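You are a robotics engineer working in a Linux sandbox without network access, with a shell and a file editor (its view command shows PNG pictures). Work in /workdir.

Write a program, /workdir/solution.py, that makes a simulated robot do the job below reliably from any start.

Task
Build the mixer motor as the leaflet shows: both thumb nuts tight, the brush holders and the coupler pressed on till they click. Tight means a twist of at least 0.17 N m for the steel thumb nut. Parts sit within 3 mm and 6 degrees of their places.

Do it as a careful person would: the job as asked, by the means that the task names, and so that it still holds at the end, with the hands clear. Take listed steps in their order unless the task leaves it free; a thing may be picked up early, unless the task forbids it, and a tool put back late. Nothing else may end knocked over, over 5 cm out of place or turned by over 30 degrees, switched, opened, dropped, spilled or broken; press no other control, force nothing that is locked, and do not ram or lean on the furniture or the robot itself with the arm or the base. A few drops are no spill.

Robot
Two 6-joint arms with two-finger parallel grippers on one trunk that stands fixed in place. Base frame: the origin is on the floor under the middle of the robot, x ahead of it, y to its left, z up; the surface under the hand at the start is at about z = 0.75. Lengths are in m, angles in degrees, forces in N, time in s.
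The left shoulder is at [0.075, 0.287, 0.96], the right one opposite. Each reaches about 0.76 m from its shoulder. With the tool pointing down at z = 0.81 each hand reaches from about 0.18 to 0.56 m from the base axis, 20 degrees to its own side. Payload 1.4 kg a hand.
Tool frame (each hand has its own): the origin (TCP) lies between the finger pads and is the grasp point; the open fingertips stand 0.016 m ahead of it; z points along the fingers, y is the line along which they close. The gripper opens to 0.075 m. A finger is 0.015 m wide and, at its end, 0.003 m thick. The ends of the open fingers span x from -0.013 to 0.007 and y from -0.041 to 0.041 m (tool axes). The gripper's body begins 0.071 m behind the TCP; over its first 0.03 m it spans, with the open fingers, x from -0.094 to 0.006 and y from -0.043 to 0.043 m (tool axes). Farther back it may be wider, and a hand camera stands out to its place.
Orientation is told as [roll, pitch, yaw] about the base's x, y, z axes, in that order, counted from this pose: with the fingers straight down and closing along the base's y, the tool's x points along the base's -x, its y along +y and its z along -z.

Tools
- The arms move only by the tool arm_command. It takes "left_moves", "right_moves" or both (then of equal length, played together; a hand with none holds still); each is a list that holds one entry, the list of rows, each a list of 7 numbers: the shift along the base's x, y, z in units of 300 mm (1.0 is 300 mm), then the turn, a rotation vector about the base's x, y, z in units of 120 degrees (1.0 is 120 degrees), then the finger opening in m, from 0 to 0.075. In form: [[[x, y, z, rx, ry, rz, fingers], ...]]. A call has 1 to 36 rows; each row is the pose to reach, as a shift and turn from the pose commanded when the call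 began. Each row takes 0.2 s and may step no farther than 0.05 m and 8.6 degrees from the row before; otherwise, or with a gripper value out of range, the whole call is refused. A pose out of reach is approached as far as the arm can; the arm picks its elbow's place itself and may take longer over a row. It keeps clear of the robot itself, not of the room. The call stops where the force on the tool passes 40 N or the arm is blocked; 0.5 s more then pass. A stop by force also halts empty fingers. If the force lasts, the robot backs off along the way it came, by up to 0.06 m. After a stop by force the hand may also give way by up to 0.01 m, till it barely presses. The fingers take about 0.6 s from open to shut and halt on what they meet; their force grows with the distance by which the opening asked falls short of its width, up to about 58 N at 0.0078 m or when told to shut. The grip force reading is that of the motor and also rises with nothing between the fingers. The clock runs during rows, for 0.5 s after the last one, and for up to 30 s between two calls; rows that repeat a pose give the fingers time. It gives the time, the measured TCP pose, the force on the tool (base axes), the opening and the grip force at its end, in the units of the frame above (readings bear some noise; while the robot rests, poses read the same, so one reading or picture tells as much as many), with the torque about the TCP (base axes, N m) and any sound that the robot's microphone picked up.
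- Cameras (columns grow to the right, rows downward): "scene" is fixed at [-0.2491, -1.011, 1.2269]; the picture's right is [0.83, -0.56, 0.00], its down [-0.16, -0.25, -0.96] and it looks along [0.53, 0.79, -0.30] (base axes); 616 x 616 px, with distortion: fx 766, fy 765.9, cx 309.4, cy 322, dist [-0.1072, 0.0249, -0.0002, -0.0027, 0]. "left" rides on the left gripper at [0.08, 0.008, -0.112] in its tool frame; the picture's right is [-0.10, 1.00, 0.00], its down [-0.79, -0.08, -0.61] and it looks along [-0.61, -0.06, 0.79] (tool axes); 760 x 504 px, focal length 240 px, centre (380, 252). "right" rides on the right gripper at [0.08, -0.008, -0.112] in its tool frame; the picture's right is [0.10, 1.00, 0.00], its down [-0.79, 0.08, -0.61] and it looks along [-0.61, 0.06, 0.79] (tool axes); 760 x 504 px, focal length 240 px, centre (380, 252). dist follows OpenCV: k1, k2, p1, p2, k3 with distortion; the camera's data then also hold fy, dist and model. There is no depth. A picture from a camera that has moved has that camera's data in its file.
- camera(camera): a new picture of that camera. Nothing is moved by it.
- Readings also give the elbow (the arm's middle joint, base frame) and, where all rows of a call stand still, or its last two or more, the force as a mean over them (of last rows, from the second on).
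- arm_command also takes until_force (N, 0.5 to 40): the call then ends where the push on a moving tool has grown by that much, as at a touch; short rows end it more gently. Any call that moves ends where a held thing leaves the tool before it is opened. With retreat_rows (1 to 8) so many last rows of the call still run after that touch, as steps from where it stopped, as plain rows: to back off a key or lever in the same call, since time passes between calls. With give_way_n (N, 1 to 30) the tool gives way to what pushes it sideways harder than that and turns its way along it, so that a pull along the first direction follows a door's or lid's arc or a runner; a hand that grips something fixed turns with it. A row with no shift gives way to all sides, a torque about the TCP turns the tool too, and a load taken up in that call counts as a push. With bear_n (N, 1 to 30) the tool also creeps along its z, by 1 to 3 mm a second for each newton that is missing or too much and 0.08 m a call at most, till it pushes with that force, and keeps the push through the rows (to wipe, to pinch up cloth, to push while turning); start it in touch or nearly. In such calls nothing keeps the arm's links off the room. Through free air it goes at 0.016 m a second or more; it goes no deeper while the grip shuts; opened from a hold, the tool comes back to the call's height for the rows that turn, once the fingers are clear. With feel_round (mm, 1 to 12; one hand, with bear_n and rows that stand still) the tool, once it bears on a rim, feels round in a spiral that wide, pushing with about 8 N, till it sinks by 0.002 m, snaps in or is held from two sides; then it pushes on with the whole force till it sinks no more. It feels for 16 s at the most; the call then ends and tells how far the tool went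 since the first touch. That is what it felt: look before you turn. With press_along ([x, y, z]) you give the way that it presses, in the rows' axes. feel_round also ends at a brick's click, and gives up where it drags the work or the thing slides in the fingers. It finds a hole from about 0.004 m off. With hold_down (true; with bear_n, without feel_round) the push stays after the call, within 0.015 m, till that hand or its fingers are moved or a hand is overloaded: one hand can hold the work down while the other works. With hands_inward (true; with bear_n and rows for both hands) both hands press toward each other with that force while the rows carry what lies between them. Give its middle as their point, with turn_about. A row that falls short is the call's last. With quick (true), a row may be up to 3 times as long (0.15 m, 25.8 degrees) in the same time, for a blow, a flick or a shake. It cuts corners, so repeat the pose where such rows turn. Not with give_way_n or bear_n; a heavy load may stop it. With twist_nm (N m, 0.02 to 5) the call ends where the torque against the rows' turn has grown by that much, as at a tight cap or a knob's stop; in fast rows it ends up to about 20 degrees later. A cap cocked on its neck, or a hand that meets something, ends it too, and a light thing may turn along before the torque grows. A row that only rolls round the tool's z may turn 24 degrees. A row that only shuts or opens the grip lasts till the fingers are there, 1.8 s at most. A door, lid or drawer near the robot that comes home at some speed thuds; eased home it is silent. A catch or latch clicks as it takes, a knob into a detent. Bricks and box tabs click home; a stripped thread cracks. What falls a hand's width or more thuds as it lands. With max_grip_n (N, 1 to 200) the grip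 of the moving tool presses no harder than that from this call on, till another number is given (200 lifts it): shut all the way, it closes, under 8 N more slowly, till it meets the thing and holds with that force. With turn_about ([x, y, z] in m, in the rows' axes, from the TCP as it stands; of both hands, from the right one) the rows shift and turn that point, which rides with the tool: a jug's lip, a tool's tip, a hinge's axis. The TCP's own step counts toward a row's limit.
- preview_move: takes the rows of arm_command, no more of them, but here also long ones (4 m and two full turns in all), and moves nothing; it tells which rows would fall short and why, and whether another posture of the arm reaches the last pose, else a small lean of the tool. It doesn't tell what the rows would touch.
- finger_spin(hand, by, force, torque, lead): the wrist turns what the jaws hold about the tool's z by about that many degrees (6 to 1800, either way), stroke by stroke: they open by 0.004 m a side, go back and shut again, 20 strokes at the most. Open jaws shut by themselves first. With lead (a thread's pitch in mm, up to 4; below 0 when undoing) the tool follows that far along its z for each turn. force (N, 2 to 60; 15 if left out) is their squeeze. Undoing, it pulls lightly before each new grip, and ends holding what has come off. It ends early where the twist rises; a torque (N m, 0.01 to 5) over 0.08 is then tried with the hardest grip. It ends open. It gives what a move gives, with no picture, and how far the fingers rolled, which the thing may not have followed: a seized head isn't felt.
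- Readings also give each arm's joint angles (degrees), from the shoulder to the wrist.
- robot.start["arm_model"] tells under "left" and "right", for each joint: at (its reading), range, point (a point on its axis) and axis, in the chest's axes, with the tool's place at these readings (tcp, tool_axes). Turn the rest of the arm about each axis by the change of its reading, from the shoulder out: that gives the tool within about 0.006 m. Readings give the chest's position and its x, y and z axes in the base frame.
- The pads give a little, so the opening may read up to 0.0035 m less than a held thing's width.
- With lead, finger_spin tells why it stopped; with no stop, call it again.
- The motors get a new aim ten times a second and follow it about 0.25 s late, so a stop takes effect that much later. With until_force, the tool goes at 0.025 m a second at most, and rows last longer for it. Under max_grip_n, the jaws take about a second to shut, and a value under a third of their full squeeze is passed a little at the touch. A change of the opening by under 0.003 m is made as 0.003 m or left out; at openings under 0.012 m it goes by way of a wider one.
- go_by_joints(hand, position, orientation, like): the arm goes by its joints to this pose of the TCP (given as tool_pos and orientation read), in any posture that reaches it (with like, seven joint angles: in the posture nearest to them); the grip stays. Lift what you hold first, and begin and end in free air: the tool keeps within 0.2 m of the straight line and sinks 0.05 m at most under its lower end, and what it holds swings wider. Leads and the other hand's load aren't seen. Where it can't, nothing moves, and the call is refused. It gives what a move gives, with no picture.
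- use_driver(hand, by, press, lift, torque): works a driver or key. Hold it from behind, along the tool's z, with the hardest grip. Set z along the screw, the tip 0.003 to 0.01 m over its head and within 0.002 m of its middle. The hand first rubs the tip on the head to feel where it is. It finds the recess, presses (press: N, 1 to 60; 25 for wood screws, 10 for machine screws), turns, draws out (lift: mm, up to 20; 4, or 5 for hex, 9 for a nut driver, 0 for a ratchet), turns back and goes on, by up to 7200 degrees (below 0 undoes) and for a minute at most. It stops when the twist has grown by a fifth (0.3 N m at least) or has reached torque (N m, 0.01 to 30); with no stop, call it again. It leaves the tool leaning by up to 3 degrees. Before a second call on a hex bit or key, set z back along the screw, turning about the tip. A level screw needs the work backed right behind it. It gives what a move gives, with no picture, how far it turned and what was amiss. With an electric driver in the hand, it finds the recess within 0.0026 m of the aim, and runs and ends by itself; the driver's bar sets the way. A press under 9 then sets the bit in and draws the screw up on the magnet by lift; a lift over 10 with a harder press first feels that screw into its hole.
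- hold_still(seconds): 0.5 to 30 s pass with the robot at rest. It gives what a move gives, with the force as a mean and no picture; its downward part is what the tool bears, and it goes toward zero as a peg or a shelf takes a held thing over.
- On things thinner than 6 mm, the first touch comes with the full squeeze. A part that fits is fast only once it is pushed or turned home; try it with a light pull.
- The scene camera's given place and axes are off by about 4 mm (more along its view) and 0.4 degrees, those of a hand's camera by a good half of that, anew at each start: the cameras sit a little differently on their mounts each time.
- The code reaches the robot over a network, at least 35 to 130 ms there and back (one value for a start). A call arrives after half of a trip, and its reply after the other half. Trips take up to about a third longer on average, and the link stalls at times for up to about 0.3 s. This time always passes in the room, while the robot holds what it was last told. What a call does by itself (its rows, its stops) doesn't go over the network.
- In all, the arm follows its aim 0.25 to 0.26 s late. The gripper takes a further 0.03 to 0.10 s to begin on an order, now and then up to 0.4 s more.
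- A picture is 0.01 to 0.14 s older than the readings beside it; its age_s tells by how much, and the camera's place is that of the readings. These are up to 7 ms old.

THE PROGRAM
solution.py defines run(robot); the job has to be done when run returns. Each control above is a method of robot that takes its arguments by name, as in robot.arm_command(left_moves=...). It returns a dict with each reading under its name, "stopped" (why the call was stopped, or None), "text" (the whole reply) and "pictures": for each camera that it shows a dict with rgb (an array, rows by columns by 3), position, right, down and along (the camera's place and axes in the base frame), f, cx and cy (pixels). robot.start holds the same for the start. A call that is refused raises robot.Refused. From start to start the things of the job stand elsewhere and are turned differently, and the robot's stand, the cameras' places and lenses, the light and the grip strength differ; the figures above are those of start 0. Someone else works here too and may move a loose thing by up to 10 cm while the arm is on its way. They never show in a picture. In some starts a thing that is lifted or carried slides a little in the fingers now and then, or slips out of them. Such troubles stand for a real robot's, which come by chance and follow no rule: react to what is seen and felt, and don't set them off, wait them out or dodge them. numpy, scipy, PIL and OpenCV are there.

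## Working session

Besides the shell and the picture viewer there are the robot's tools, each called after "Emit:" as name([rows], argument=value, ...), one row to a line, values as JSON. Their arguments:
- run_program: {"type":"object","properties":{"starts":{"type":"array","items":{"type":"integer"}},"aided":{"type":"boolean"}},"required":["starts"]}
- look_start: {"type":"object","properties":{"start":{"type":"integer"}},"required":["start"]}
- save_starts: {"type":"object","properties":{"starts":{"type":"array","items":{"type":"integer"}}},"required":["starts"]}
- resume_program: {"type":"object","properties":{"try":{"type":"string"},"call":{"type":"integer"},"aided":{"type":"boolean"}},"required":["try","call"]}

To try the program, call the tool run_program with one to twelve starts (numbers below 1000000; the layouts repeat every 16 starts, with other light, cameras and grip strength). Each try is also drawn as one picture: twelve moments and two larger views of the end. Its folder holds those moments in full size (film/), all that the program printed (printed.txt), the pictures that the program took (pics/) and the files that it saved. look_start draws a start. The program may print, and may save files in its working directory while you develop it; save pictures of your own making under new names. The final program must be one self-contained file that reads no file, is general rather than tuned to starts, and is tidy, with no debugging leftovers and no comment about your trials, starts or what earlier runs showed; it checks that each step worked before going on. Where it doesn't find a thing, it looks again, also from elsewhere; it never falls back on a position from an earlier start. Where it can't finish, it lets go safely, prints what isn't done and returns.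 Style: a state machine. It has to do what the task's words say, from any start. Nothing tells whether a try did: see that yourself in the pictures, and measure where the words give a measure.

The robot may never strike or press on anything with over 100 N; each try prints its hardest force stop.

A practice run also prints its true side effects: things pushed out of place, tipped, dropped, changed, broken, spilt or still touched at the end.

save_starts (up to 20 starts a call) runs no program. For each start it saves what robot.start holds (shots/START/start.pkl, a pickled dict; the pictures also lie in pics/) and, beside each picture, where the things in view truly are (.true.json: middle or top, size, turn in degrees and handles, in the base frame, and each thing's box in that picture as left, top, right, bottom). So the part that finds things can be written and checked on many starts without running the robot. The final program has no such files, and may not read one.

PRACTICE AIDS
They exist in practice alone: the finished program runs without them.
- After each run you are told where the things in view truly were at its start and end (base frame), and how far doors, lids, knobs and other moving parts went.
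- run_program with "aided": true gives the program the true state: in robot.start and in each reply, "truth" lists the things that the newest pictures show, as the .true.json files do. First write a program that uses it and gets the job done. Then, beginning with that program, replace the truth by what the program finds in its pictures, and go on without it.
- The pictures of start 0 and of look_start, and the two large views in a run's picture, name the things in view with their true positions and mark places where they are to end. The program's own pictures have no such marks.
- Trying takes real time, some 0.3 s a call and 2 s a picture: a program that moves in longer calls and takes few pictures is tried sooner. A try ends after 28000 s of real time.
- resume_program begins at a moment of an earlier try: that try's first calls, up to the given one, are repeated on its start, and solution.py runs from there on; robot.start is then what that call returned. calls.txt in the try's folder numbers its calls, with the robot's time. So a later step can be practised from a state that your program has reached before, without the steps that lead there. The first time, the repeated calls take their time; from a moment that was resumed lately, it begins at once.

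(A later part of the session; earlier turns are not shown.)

```bash
cd /workdir; cat src/d_arm.py src/e_view.py src/f_calibrate.py src/g_fit.py
```

```text
# ---------------------------------------------------------------- arm kinematics

SIDES = {"left": 1, "right": -1}
DOWN = np.diag([-1.0, 1.0, -1.0])       # tool axes with the fingers straight down
SHOULDER_OUT, UPPER_ARM, FOREARM, WRIST_LINK = 0.02, 0.264, 0.2523, 0.0739
WRIST_TO_TCP = np.array([0.044, 0.0, 0.1664])
WIDEST = 0.075


def arm_root(hand):
    return np.array([0.06, 0.3 * SIDES[hand], 0.96])


def tool_axes(yaw, pitch=0.0, lean=0.0):
    """Fingers down, turned by yaw; pitch lowers the hand camera, lean rolls sideways."""
    return about("z", yaw) @ about("y", -np.asarray(pitch)) @ about("x", lean) @ DOWN


def joints_for(hand, T):
    """Swing, upper arm and forearm elevation, pitch, lean and roll in degrees; NaN out of reach."""
    R = T[..., :3, :3]
    wrist = T[..., :3, 3] - R @ WRIST_TO_TCP - arm_root(hand)
    swing = angle(wrist[..., 1], wrist[..., 0])
    R = about("z", -swing) @ R
    pitch = angle(R[..., 0, 2], -R[..., 2, 2])
    lean = np.degrees(np.arcsin(np.clip(R[..., 1, 2], -1, 1)))
    roll = angle(-R[..., 1, 0], R[..., 1, 1])
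    out = length(wrist[..., :2]) - SHOULDER_OUT - WRIST_LINK * np.sin(np.radians(pitch))
    up = wrist[..., 2] + WRIST_LINK * np.cos(np.radians(pitch))
    span = np.hypot(out, up)
    with np.errstate(invalid="ignore"):
        upper = np.arctan2(up, out) + np.arccos((span ** 2 + UPPER_ARM ** 2 - FOREARM ** 2) / (2 * span * UPPER_ARM))
    fore = angle(up - UPPER_ARM * np.sin(upper), out - UPPER_ARM * np.cos(upper))
    return np.stack([swing, np.degrees(upper), fore, pitch, lean, roll], -1)


def chain(hand, q):
    """The tool pose, and the places of shoulder, elbow, forearm's end and wrist."""
    swing, upper, fore, pitch, lean, roll = np.moveaxis(q, -1, 0)
    plane = about("z", swing)
    points = [arm_root(hand) + SHOULDER_OUT * plane[..., 0]]
    for link, elevation in ((UPPER_ARM, upper), (FOREARM, fore), (WRIST_LINK, pitch - 90)):
        points.append(points[-1] + link * (plane @ about("y", -elevation))[..., 0])
    R = tool_axes(swing, pitch, lean) @ about("z", -roll)
    return pose(R, points[-1] + R @ WRIST_TO_TCP), np.stack(points, -2)


def joint_room(hand, q):
    """Degrees left to the nearest joint limit; negative where the pose cannot be had."""
    swing, upper, fore, pitch, lean, roll = np.moveaxis(q, -1, 0)
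    room = np.stack([100 - np.abs(swing), 135 - upper, (upper - fore - 8) / 2, 161 - upper + fore,
                     88 - np.abs(76.24 + fore - pitch), 88 - np.abs(lean), 118 - np.abs(roll)])
    return np.nan_to_num(room.min(0), nan=-90.0)


def camera_mount(hand):
    side = SIDES[hand]
    along, right = unit(np.array([-0.08, -0.008 * side, 0.104])), unit(np.array([-0.1 * side, 1, 0]))
    return pose(np.c_[right, np.cross(along, right), along], [0.08, 0.008 * side, -0.1115])


# ---------------------------------------------------------------- the gripper's bulk (tool axes)

def finger_corners(profile):
    """The finger on the +y side, shut; it thickens from the tip to its root."""
    return np.array([(x, y, z) for x, z in profile for y in (0, np.interp(-z, [-16, 0, 55], [3, 6, 20.5]))]) * MM


def box_corners(x0, x1, half_y, z0, z1):
    return np.array([(x, y, z) for x in (x0, x1) for y in (-half_y, half_y) for z in (z0, z1)]) * MM


FINGER = [finger_corners([(6.5, 16), (-5, 16), (-38, -20), (-38, -68), (6.5, -68), (6.5, -55)]),
          finger_corners([(-36, -18), (-96, -51), (-96, -68), (-36, -68), (-36, -55)])]
BODY = [box_corners(-94, 6, 47, -101, -68), box_corners(-75, -13, 31, -200, -100)]
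CAMERA = [box_corners(72, 105, 24, -140, -106), box_corners(-15, 75, 12, -132, -114)]


def gripper_pieces(opening):
    fingers = [(piece + [0, opening / 2, 0]) * [1, side, 1] for side in (1, -1) for piece in FINGER]
    return fingers + BODY


@lru_cache(maxsize=None)
def gripper_solids(opening_mm):
    return [half_spaces(piece) for piece in gripper_pieces(opening_mm * MM)]


# ---------------------------------------------------------------- what the readings miss

class Calibration:
    """Joint offsets, sag, and the errors of an arm's root and camera mount (degrees and mm)."""

    USUAL = np.r_[np.zeros(6), 0.04, 0.04, 0.35, 0.7, np.zeros(12)]
    SPREAD = np.r_[1.5, 0.7, 0.7, 2.0, 1.5, 2.5, 0.015, 0.02, 0.1, 0.2,
                   0.8, 1.5, 0.8, 0.2, 0.25, 0.1, 1.6, 1.6, 1.8, 0.2, 0.2, 0.2]

    def __init__(self, hand, values=USUAL):
        self.hand, self.values = hand, values
        self.root = nudged(pose(position=arm_root(hand)), values[10:16] * STEP) @ pose(position=-arm_root(hand))
        self.mount = nudged(camera_mount(hand), values[16:22] * STEP)

    def bend(self, q):
        """By how much the true joints differ from the read ones."""
        T, points = chain(self.hand, q)
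        plane = about("z", q[..., 0])
        hand_middle = T[..., :3, 3] + T[..., :3, :3] @ [-0.035, 0, -0.09]
        out = (np.concatenate([points, hand_middle[..., None, :]], -2) * plane[..., None, :, 0]).sum(-1)
        weights = np.array([0, 11.8, 8.8, 3.9, 7.8])
        loads = [-(out[..., k + 1:] - out[..., k, None]) @ weights[k + 1:] for k in range(3)]
        lean_axis = (plane @ about("y", -q[..., 3]))[..., 0]
        loads.append((np.cross(hand_middle - points[..., 3, :], -weights[-1] * UP) * lean_axis).sum(-1))
        bend = np.broadcast_to(self.values[:6], q.shape).copy()
        bend[..., 1:5] += np.stack(loads, -1) * self.values[6:10]
        bend[..., 1:4] = np.cumsum(bend[..., 1:4], -1)
        return bend

    def tool_at(self, q):
        """The true tool pose at these read joints."""
        return self.root @ chain(self.hand, q + self.bend(q))[0]

    def joints_for(self, T):
        """The joints to be read with the tool truly at T."""
        true = joints_for(self.hand, inverse(self.root) @ T)
        return true - self.bend(true - self.bend(true))


# ---------------------------------------------------------------- pictures

TONE_SCALE = 8000.0
TONES = (np.log(np.arange(256) + 30.0) * TONE_SCALE).astype(np.uint16)
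VIEW_SLACK = np.array([0.4, 0.45, 0.3, 0.06, 0.06, 0.12])       # mm and degrees that a calibration leaves open


class View:
    """A picture of a hand camera, with the place that it was taken from."""

    def __init__(self, picture, calibration, joints, opening):
        self.rgb = np.ascontiguousarray(picture["rgb"], np.uint8)
        self.focal, self.centre = picture["f"], np.array([picture["cx"], picture["cy"]]) - 0.5
        self.hand, self.joints, self.opening = calibration.hand, joints, opening
        self.mount = calibration.mount
        self.camera = calibration.tool_at(joints) @ self.mount

    @property
    def eye(self):
        return self.camera[:3, 3]

    @property
    def tool(self):
        return self.camera @ inverse(self.mount)

    def local(self, points):
        return (points - self.eye) @ self.camera[:3, :3]

    def project(self, points):
        local = self.local(points)
        return self.focal * local[..., :2] / np.maximum(local[..., 2:], 0.005) + self.centre

    def slopes(self, points):
        """How the pixels of points move when these are shifted: [point, pixel axis, base axis]."""
        local = self.local(points)
        depth = np.maximum(local[:, 2], 0.005)[:, None, None]
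        axes = self.camera[:3, :3].T
        return self.focal * (axes[:2] - local[:, :2, None] / depth * axes[2]) / depth

    def rays(self, pixels):
        return np.c_[(pixels - self.centre) / self.focal, np.ones(len(pixels))] @ self.camera[:3, :3].T

    def covers(self, points):
        pixels = self.project(points)
        size = np.array(self.rgb.shape[1::-1])
        return (self.local(points)[..., 2] > 0.02) & (pixels > 3).all(-1) & (pixels < size - 4).all(-1)

    def sees(self, points):
        """In the picture and beside the gripper."""
        seen = self.covers(points)
        pixels = self.project(points[seen]).astype(int)
        seen[seen] = self.open_field[pixels[:, 1], pixels[:, 0]] > 0
        return seen

    def behind(self, points, things):
        """Which points the gripper or one of the things hides."""
        to_tool = inverse(self.tool)
        out = hidden(self.mount[:3, 3], carry(to_tool, points), gripper_solids(round(self.opening / MM)), -1.0 * MM)
        for thing in things:
            to_thing = inverse(thing.pose)
            out |= hidden(carry(to_thing, self.eye), carry(to_thing, points), thing.kind.shape.solids, -0.3 * MM)
        return out

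    @cached_property
    def open_field(self):
        mask = np.full(self.rgb.shape[:2], 255, np.uint8)
        for piece in gripper_pieces(self.opening):
            corners = self.project(carry(self.tool, np.maximum(piece, [-1, -1, -0.15])))
            cv2.fillConvexPoly(mask, cv2.convexHull(corners.round().astype(np.int32)), 0)
        return cv2.erode(mask, np.ones((15, 15), np.uint8))

    @cached_property
    def tones(self):
        return cv2.GaussianBlur(TONES[self.rgb], (0, 0), 0.6)

    @cached_property
    def edgels(self):
        """Pixel, normal (as an angle) and weight of every point on an edge."""
        gx, gy = (cv2.Scharr(self.tones, cv2.CV_32F, *d, scale=1 / 16 / TONE_SCALE) for d in ((1, 0), (0, 1)))
        total = np.ones((1, 3), np.float32) / 3
        xx, yy, xy = (cv2.transform(product, total) for product in (gx * gx, gy * gy, gx * gy))
        strength = np.sqrt(np.hypot(xx - yy, 2 * xy))
        floor = max(0.03, 3 * np.median(strength[::5, ::5]))
        rows, columns = np.nonzero(strength[1:-1, 1:-1] > floor)
        at = rows + 1, columns + 1
        normal = 0.5 * np.arctan2(2 * xy[at], xx[at] - yy[at])
        pixels, across = np.c_[at[1], at[0]].astype(np.float32), np.c_[np.cos(normal), np.sin(normal)]
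        before, here, after = sample(strength, pixels - across), strength[at], sample(strength, pixels + across)
        ridge = (here > before) & (here >= after)
        pixels += across * (0.5 * (before - after) / np.minimum(before + after - 2 * here, -1e-6))[:, None]
        weight = here ** 2 / (here ** 2 + (2 * floor) ** 2)
        return pixels[ridge], normal[ridge], weight[ridge]

    @cached_property
    def edge_field(self):
        """Per pixel, the edges near it as a vector at twice their normal's angle."""
        return gather(*self.edgels, self.rgb.shape[:2], 1.0)

    def colours(self, points):
        return sample(self.rgb, self.project(points)).astype(float)


def sample(image, pixels):
    flat = pixels.reshape(-1, 2).astype(np.float32)
    padded = np.zeros((-(-(len(flat) + 1) // 256) * 256, 2), np.float32)
    padded[:len(flat)] = flat
    values = cv2.remap(image, padded.reshape(-1, 256, 2), None, cv2.INTER_LINEAR, borderMode=cv2.BORDER_REPLICATE)
    return values.reshape((-1,) + image.shape[2:])[:len(flat)].reshape(pixels.shape[:-1] + image.shape[2:])


def gather(spots, normal, weight, size, blur):
    """Edge points as a field of doubled-angle vectors; a clear line gives length 1."""
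    corner = np.floor(spots).astype(int)
    keep = (corner >= 0).all(1) & (corner < np.array(size[::-1]) - 1).all(1)
    corner, share, normal, weight = corner[keep], (spots - corner)[keep], normal[keep], weight[keep]
    index = (corner[:, 1] * size[1] + corner[:, 0])[:, None] + [0, 1, size[1], size[1] + 1]
    shares = (np.c_[1 - share[:, 1], share[:, 1]][:, :, None] * np.c_[1 - share[:, 0], share[:, 0]][:, None]).reshape(-1, 4)
    field = np.dstack([np.bincount(index.ravel(), (shares * (weight * wave(2 * normal))[:, None]).ravel(),
                                   size[0] * size[1]).reshape(size) for wave in (np.cos, np.sin)])
    return cv2.GaussianBlur(field.astype(np.float32), (0, 0), blur) * float(np.sqrt(2 * np.pi * (blur ** 2 + 1 / 6)))


# ---------------------------------------------------------------- calibration from the survey's pictures

def find_tracks(views):
    """Spots seen in several views: view index, spot index and pixel of each sighting."""
    sift = cv2.SIFT_create(1100, contrastThreshold=0.012, enable_precise_upscale=True)
    pixels, looks = [], []
    for view in views:
        keys, look = sift.detectAndCompute(cv2.cvtColor(view.rgb, cv2.COLOR_RGB2GRAY), view.open_field)
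        pixels.append(np.array([key.pt for key in keys]).reshape(-1, 2))
        looks.append(np.sqrt(look / look.sum(1, keepdims=True)) if keys else np.zeros((0, 128), np.float32))
    first = np.cumsum([0] + [len(p) for p in pixels])
    rays = [unit(view.rays(p)) for view, p in zip(views, pixels)]
    links = [np.zeros((0, 2), int)]
    for i, j in zip(*np.triu_indices(len(views), 1)):
        if length(views[i].eye - views[j].eye) > 0.45 or min(len(pixels[i]), len(pixels[j])) < 12:
            continue
        likeness = looks[i] @ looks[j].T
        a, b = np.arange(len(likeness)), likeness.argmax(1)
        mutual, best = likeness.argmax(0)[b] == a, likeness[a, b]
        likeness[a, b] = 0
        meet = np.abs(np.cross(rays[i], rays[j][b]) @ unit(views[j].eye - views[i].eye)) < 0.13
        keep = mutual & meet & (1 - best < 0.6 * (1 - likeness.max(1)))
        if keep.sum() >= 12:
            a, b = a[keep], b[keep]
            flat = [(pixels[k][m] - views[k].centre) / views[k].focal for k, m in ((i, a), (j, b))]
            fits = cv2.findEssentialMat(*flat, np.eye(3), cv2.RANSAC, 0.99, 0.8 / views[i].focal, 200)[1]
            if fits is not None and fits.sum() >= 10:
                links.append(np.c_[a + first[i], b + first[j]][fits.ravel() > 0])
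    links = np.vstack(links)
    spot = connected_components(sparse.coo_matrix((np.ones(len(links)), links.T), (first[-1],) * 2), False)[1]
    seen_in = np.repeat(np.arange(len(views)), np.diff(first))
    view_count = np.bincount(np.unique(np.c_[spot, seen_in], axis=0)[:, 0])
    keep = ((view_count >= 2) & (view_count >= 0.85 * np.bincount(spot)))[spot]
    return seen_in[keep], np.unique(spot[keep], return_inverse=True)[1], np.vstack(pixels)[keep]


def summed(index, values, count):
    return (sparse.csr_matrix((np.ones(len(index)), (index, np.arange(len(index)))), (count, len(index)))
            @ values.reshape(len(index), -1)).reshape((count,) + values.shape[1:])


def adjust_cameras(views, calibrations, information, pull):
    """One Gauss-Newton step on the views' places and the arms' calibrations, given what the pictures ask
    of the places (in mm and degrees). Returns the places' steps."""
    count, size = 6 * len(views), len(Calibration.SPREAD)
    H, g = np.zeros((count + 2 * size,) * 2), np.zeros(count + 2 * size)
    H[:count, :count], g[:count] = information, pull
    columns = {hand: count + k * size + np.arange(size) for k, hand in enumerate(SIDES)}
    for hand, own in columns.items():
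        values = calibrations[hand].values
        H[own, own] += Calibration.SPREAD ** -2
        g[own] += (Calibration.USUAL - values) / Calibration.SPREAD ** 2
        taken = [i for i, view in enumerate(views) if view.hand == hand]
        if not taken:
            continue
        joints = np.array([views[i].joints for i in taken])
        trials = [Calibration(hand, values + step) for step in np.vstack([np.zeros(size), 1e-3 * np.eye(size)])]
        expected, *varied = (trial.tool_at(joints) @ trial.mount for trial in trials)
        slopes = np.stack([gap(expected, other) / STEP * 1e3 for other in varied], -1)
        misses = gap(expected, np.array([views[i].camera for i in taken])) / STEP
        for i, slope, miss in zip(taken, slopes, misses):
            J, used = np.c_[-np.eye(6), slope] / VIEW_SLACK[:, None], np.r_[6 * i + np.arange(6), own]
            H[np.ix_(used, used)] += J.T @ J
            g[used] += J.T @ (miss / VIEW_SLACK)
    step = np.linalg.solve(H, g)
    for hand, own in columns.items():
        calibrations[hand] = Calibration(hand, calibrations[hand].values + step[own])
    steps = step[:count].reshape(-1, 6)
    for view, own in zip(views, steps):
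        view.camera, view.mount = nudged(view.camera, own * STEP), calibrations[view.hand].mount
    return steps


def on_bench(places):
    """Which of the places lie in the best-filled plane that is about level and at about the bench's height."""
    planes = steps_grid(*[either_way(35, 2)] * 2, either_way(15, 0.5), [0], [0], [0])[:, :3]
    terms, heights = np.c_[places[:, :2] - [0.4, 0], np.ones(len(places))], places[:, 2] - BENCH
    near = np.flatnonzero(np.abs(heights) < 0.03)[:400]
    votes = [np.exp(-0.5 * ((part @ terms[near].T - heights[near]) / MM) ** 2).sum(1) for part in np.array_split(planes, 60)]
    return np.abs(terms @ planes[np.argmax(np.concatenate(votes))] - heights) < 1.5 * MM


def calibrate_by_spots(views, calibrations):
    """Bundle adjustment on textured spots. Returns the spots whose place is well known."""
    seen_in, spot, pixels = find_tracks(views)
    count, groups = spot.max() + 1, [seen_in == i for i in range(len(views))]
    block_rows = 6 * seen_in[:, None, None] + np.arange(6)[:, None] + np.zeros(3, int)
    block_columns = 3 * spot[:, None, None] + np.arange(3) + np.zeros((6, 1), int)

    def blocks(values):
        return sparse.csr_matrix((values.ravel(), (block_rows.ravel(), block_columns.ravel())),
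                                 (6 * len(views), 3 * count))

    def each(function, values):
        return np.concatenate([function(view, values[group]) for view, group in zip(views, groups)])

    flat = np.zeros(count)
    for tolerance in (12, 5, 2, 1, 0.7, 0.7):
        eyes, rays = np.array([view.eye for view in views])[seen_in], unit(each(View.rays, pixels))
        across = np.eye(3) - rays[:, :, None] * rays[:, None] + 1e-6 * np.eye(3)
        places = np.linalg.solve(summed(spot, across, count), summed(spot, across @ (eyes + rays)[..., None], count))[..., 0]
        for _ in range(3):
            points = places[spot]
            miss = pixels - each(View.project, points)
            weight = (each(View.local, points)[:, 2] > 0.05) / (1 + (length(miss) / tolerance) ** 2) / tolerance ** 2
            to_point = each(View.slopes, points) * MM
            arms = (points - np.array([view.eye for view in views])[seen_in]) / MM
            to_view = -np.dstack([to_point, np.cross(arms[:, None], to_point) * np.radians(1)])
            point_T, view_T = (np.swapaxes(J, 1, 2) * weight[:, None, None] for J in (to_point, to_view))
            V = summed(spot, point_T @ to_point, count) + 1e-5 * np.eye(3)
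            point_pull = summed(spot, point_T @ miss[..., None], count)[..., 0]
            V[:, 2, 2] += flat
            point_pull[:, 2] -= flat * (places[:, 2] - BENCH) / MM
            V, link = np.linalg.inv(V), view_T @ to_point
            W, Y = blocks(link), blocks(link @ V[spot])
            information = sparse.block_diag(summed(seen_in, view_T @ to_view, len(views))) - Y @ W.T
            pull = summed(seen_in, view_T @ miss[..., None], len(views)).ravel() - Y @ point_pull.ravel()
            steps = adjust_cameras(views, calibrations, information.toarray(), pull)
            places += (V @ (point_pull - (W.T @ steps.ravel()).reshape(-1, 3))[..., None])[..., 0] * MM
        agree = np.bincount(spot, length(miss) < 1.0)
        sure = (agree >= np.maximum(2, 0.7 * np.bincount(spot))) & (np.trace(V, axis1=1, axis2=2) < 5 ** 2)
        if tolerance == 1:
            flat[sure] = on_bench(places[sure]) / 1.5 ** 2
    return places[sure], agree[sure]


# ---------------------------------------------------------------- fitting models to pictures

ON_BENCH = np.array([20, 20, 0.3, 0.1, 0.1, 20.0])      # how far a pose may be off, in mm and degrees


class Sighting:
    """The edges of one thing that should show in one view."""

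    def __init__(self, view, thing, others=()):
        self.view, shape = view, thing.kind.shape
        points, tangents = shape.outline(carry(inverse(thing.pose), view.eye))
        placed = carry(thing.pose, points)
        keep = view.covers(placed)
        if keep.any():
            keep[keep] = ~view.behind(placed[keep], in_line(view.eye, thing, others))
        self.share = keep.mean()
        self.points, self.tangents = points[keep], tangents[keep]
        run = (view.slopes(placed[keep]) @ (self.tangents @ thing.pose[:3, :3].T)[..., None])[..., 0]
        self.weights = np.minimum(length(run) * shape.spacing * MM / 2.5, 1)
        self.along = unit(run)
        self.across = self.along[:, ::-1] * [1, -1]
        self.size = self.weights.sum()

    def scores(self, poses):
        """For each pose, how much of the outline lies on edges of the right direction."""
        pick = slice(None, None, len(self.points) // 120 + 1)
        field = sample(self.view.edge_field, self.view.project(carry(poses, self.points[pick])))
        x, y = self.across[pick].T
        return (field * np.c_[x * x - y * y, 2 * x * y]).sum(-1) @ self.weights[pick] * pick.step

    def misses(self, T, reach):
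        """Pixels from each model point to the edge that fits it best, and how clear that edge is."""
        steps = np.arange(-reach - 1, reach + 1.01, 0.5)
        line = self.view.project(carry(T, self.points))[:, None] + steps[:, None] * self.across[:, None]
        tones = sum(sample(self.view.tones, line + k * self.along[:, None]) / 3 / TONE_SCALE for k in (-0.8, 0, 0.8))
        slope = length(tones[:, 2:] - tones[:, :-2])
        before, here, after = slope[:, :-2], slope[:, 1:-1], slope[:, 2:]
        miss = steps[2:-2] + 0.25 * (before - after) / np.minimum(before + after - 2 * here, -1e-9)
        clear = ((here > before) & (here >= after)) * here ** 2 / (here ** 2 + 0.07 ** 2)
        best = np.arange(len(miss)), (clear * here ** 0.3 * np.exp(-0.5 * (miss / (0.6 * reach)) ** 2)).argmax(1)
        return np.clip(miss[best], -reach, reach), clear[best]

    def terms(self, T, reach):
        """Normal equations for a step (mm, degrees) of T."""
        miss, clear = self.misses(T, reach)
        placed = carry(T, self.points)
        J = (self.across[:, None] @ self.view.slopes(placed))[:, 0]
        J = np.c_[J, np.cross(placed - T[:3, 3], J)] * STEP
        weighted = J.T * (self.weights * clear / (1 + (miss / (0.3 * reach)) ** 2))
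        return weighted @ J, weighted @ miss

    def match(self, T):
        """The weight of the model points that lie on an edge, beyond those that would by chance."""
        miss, clear = self.misses(T, 2.5)
        close = max(0.6, 0.4 * MM * self.view.focal / self.view.local(T[:3, 3])[2])
        return self.weights @ (clear * (1.4 * np.exp(-0.5 * (miss / close) ** 2) - 0.4))


def in_line(eye, thing, others):
    """Those of the others that may stand between eye and thing."""
    sight, found = thing.middle - eye, []
    for other in others:
        to_other = other.middle - eye
        along = np.clip(to_other @ sight / (sight @ sight), 0, 1)
        if other is not thing and length(to_other - along * sight) < other.kind.extent + thing.kind.extent:
            found.append(other)
    return found


def sightings(thing, views, others=(), most=6):
    """The views that show most of the thing."""
    near = [view for view in views if view.local(thing.middle)[2] > 0.03 and length(view.eye - thing.middle) < 0.6]
    found = [Sighting(view, thing, others) for view in near if view.covers(thing.skin[::5]).any()]
    return sorted((s for s in found if s.size > 4 and s.share > 0.25), key=lambda s: -s.size)[:most]


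def refine(thing, seen, spread, reaches=(3, 2.5, 2, 1.5, 1.5), expected=None, axes=np.eye(3)):
    """Moves the thing onto the edges seen. spread, in the given axes, tells how far it may be from expected."""
    expected = thing.pose if expected is None else expected
    frame = np.kron(np.eye(2), axes)
    prior, slack = frame @ np.diag(spread ** -2.0) @ frame.T, np.diag(VIEW_SLACK[:3] ** -2)
    shifts = np.zeros((len(seen), 3))
    for reach in reaches:
        H, g, own = prior.copy(), prior @ (gap(thing.pose, expected) / STEP), []
        for sighting, shift in zip(seen, shifts):
            Hv, gv = sighting.terms(shifted(thing.pose, shift * MM), reach)
            K = np.linalg.solve(Hv[:3, :3] + slack, np.c_[Hv[:3], gv[:3] - slack @ shift]) * (len(seen) > 1)
            H, g = H + Hv - Hv[:, :3] @ K[:, :6], g + gv - Hv[:, :3] @ K[:, 6]
            own.append(K)
        step = np.linalg.solve(H, g)
        thing.pose = nudged(thing.pose, step * STEP)
        shifts += [K[:, 6] - K[:, :6] @ step for K in own]
    matches = [s.match(shifted(thing.pose, shift * MM)) for s, shift in zip(seen, shifts)]
    return sum(matches) / sum(s.size for s in seen)


def steps_grid(*axes):
    """All pose steps that combine the given values (mm and degrees)."""
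    return np.stack(np.meshgrid(*axes, indexing="ij"), -1).reshape(-1, 6) * STEP


def either_way(limit, step):
    return step * np.arange(-round(limit / step), round(limit / step) + 1)


def best_of(poses, seen):
    return poses[np.argmax(sum(sighting.scores(poses) for sighting in seen))]


def relocate(thing, views, others=(), within=6.0):
    """Finds a thing on the bench near where it is thought to be. Returns how well it matches (0 to 1)."""
    seen = sightings(thing, views, others)
    if not seen:
        return 0.0
    fine = np.degrees(1.5 * MM / thing.kind.radius)
    turns = either_way(min(3 * fine, 20), fine) if thing.turns else [0]
    shifts = either_way(within, 1.0 if within < 8 else 1.5)
    thing.pose = best_of(nudged(thing.pose, steps_grid(shifts, shifts, [0], [0], [0], turns)), seen[:3])
    return refine(thing, sightings(thing, [s.view for s in seen], others) or seen, ON_BENCH)
```

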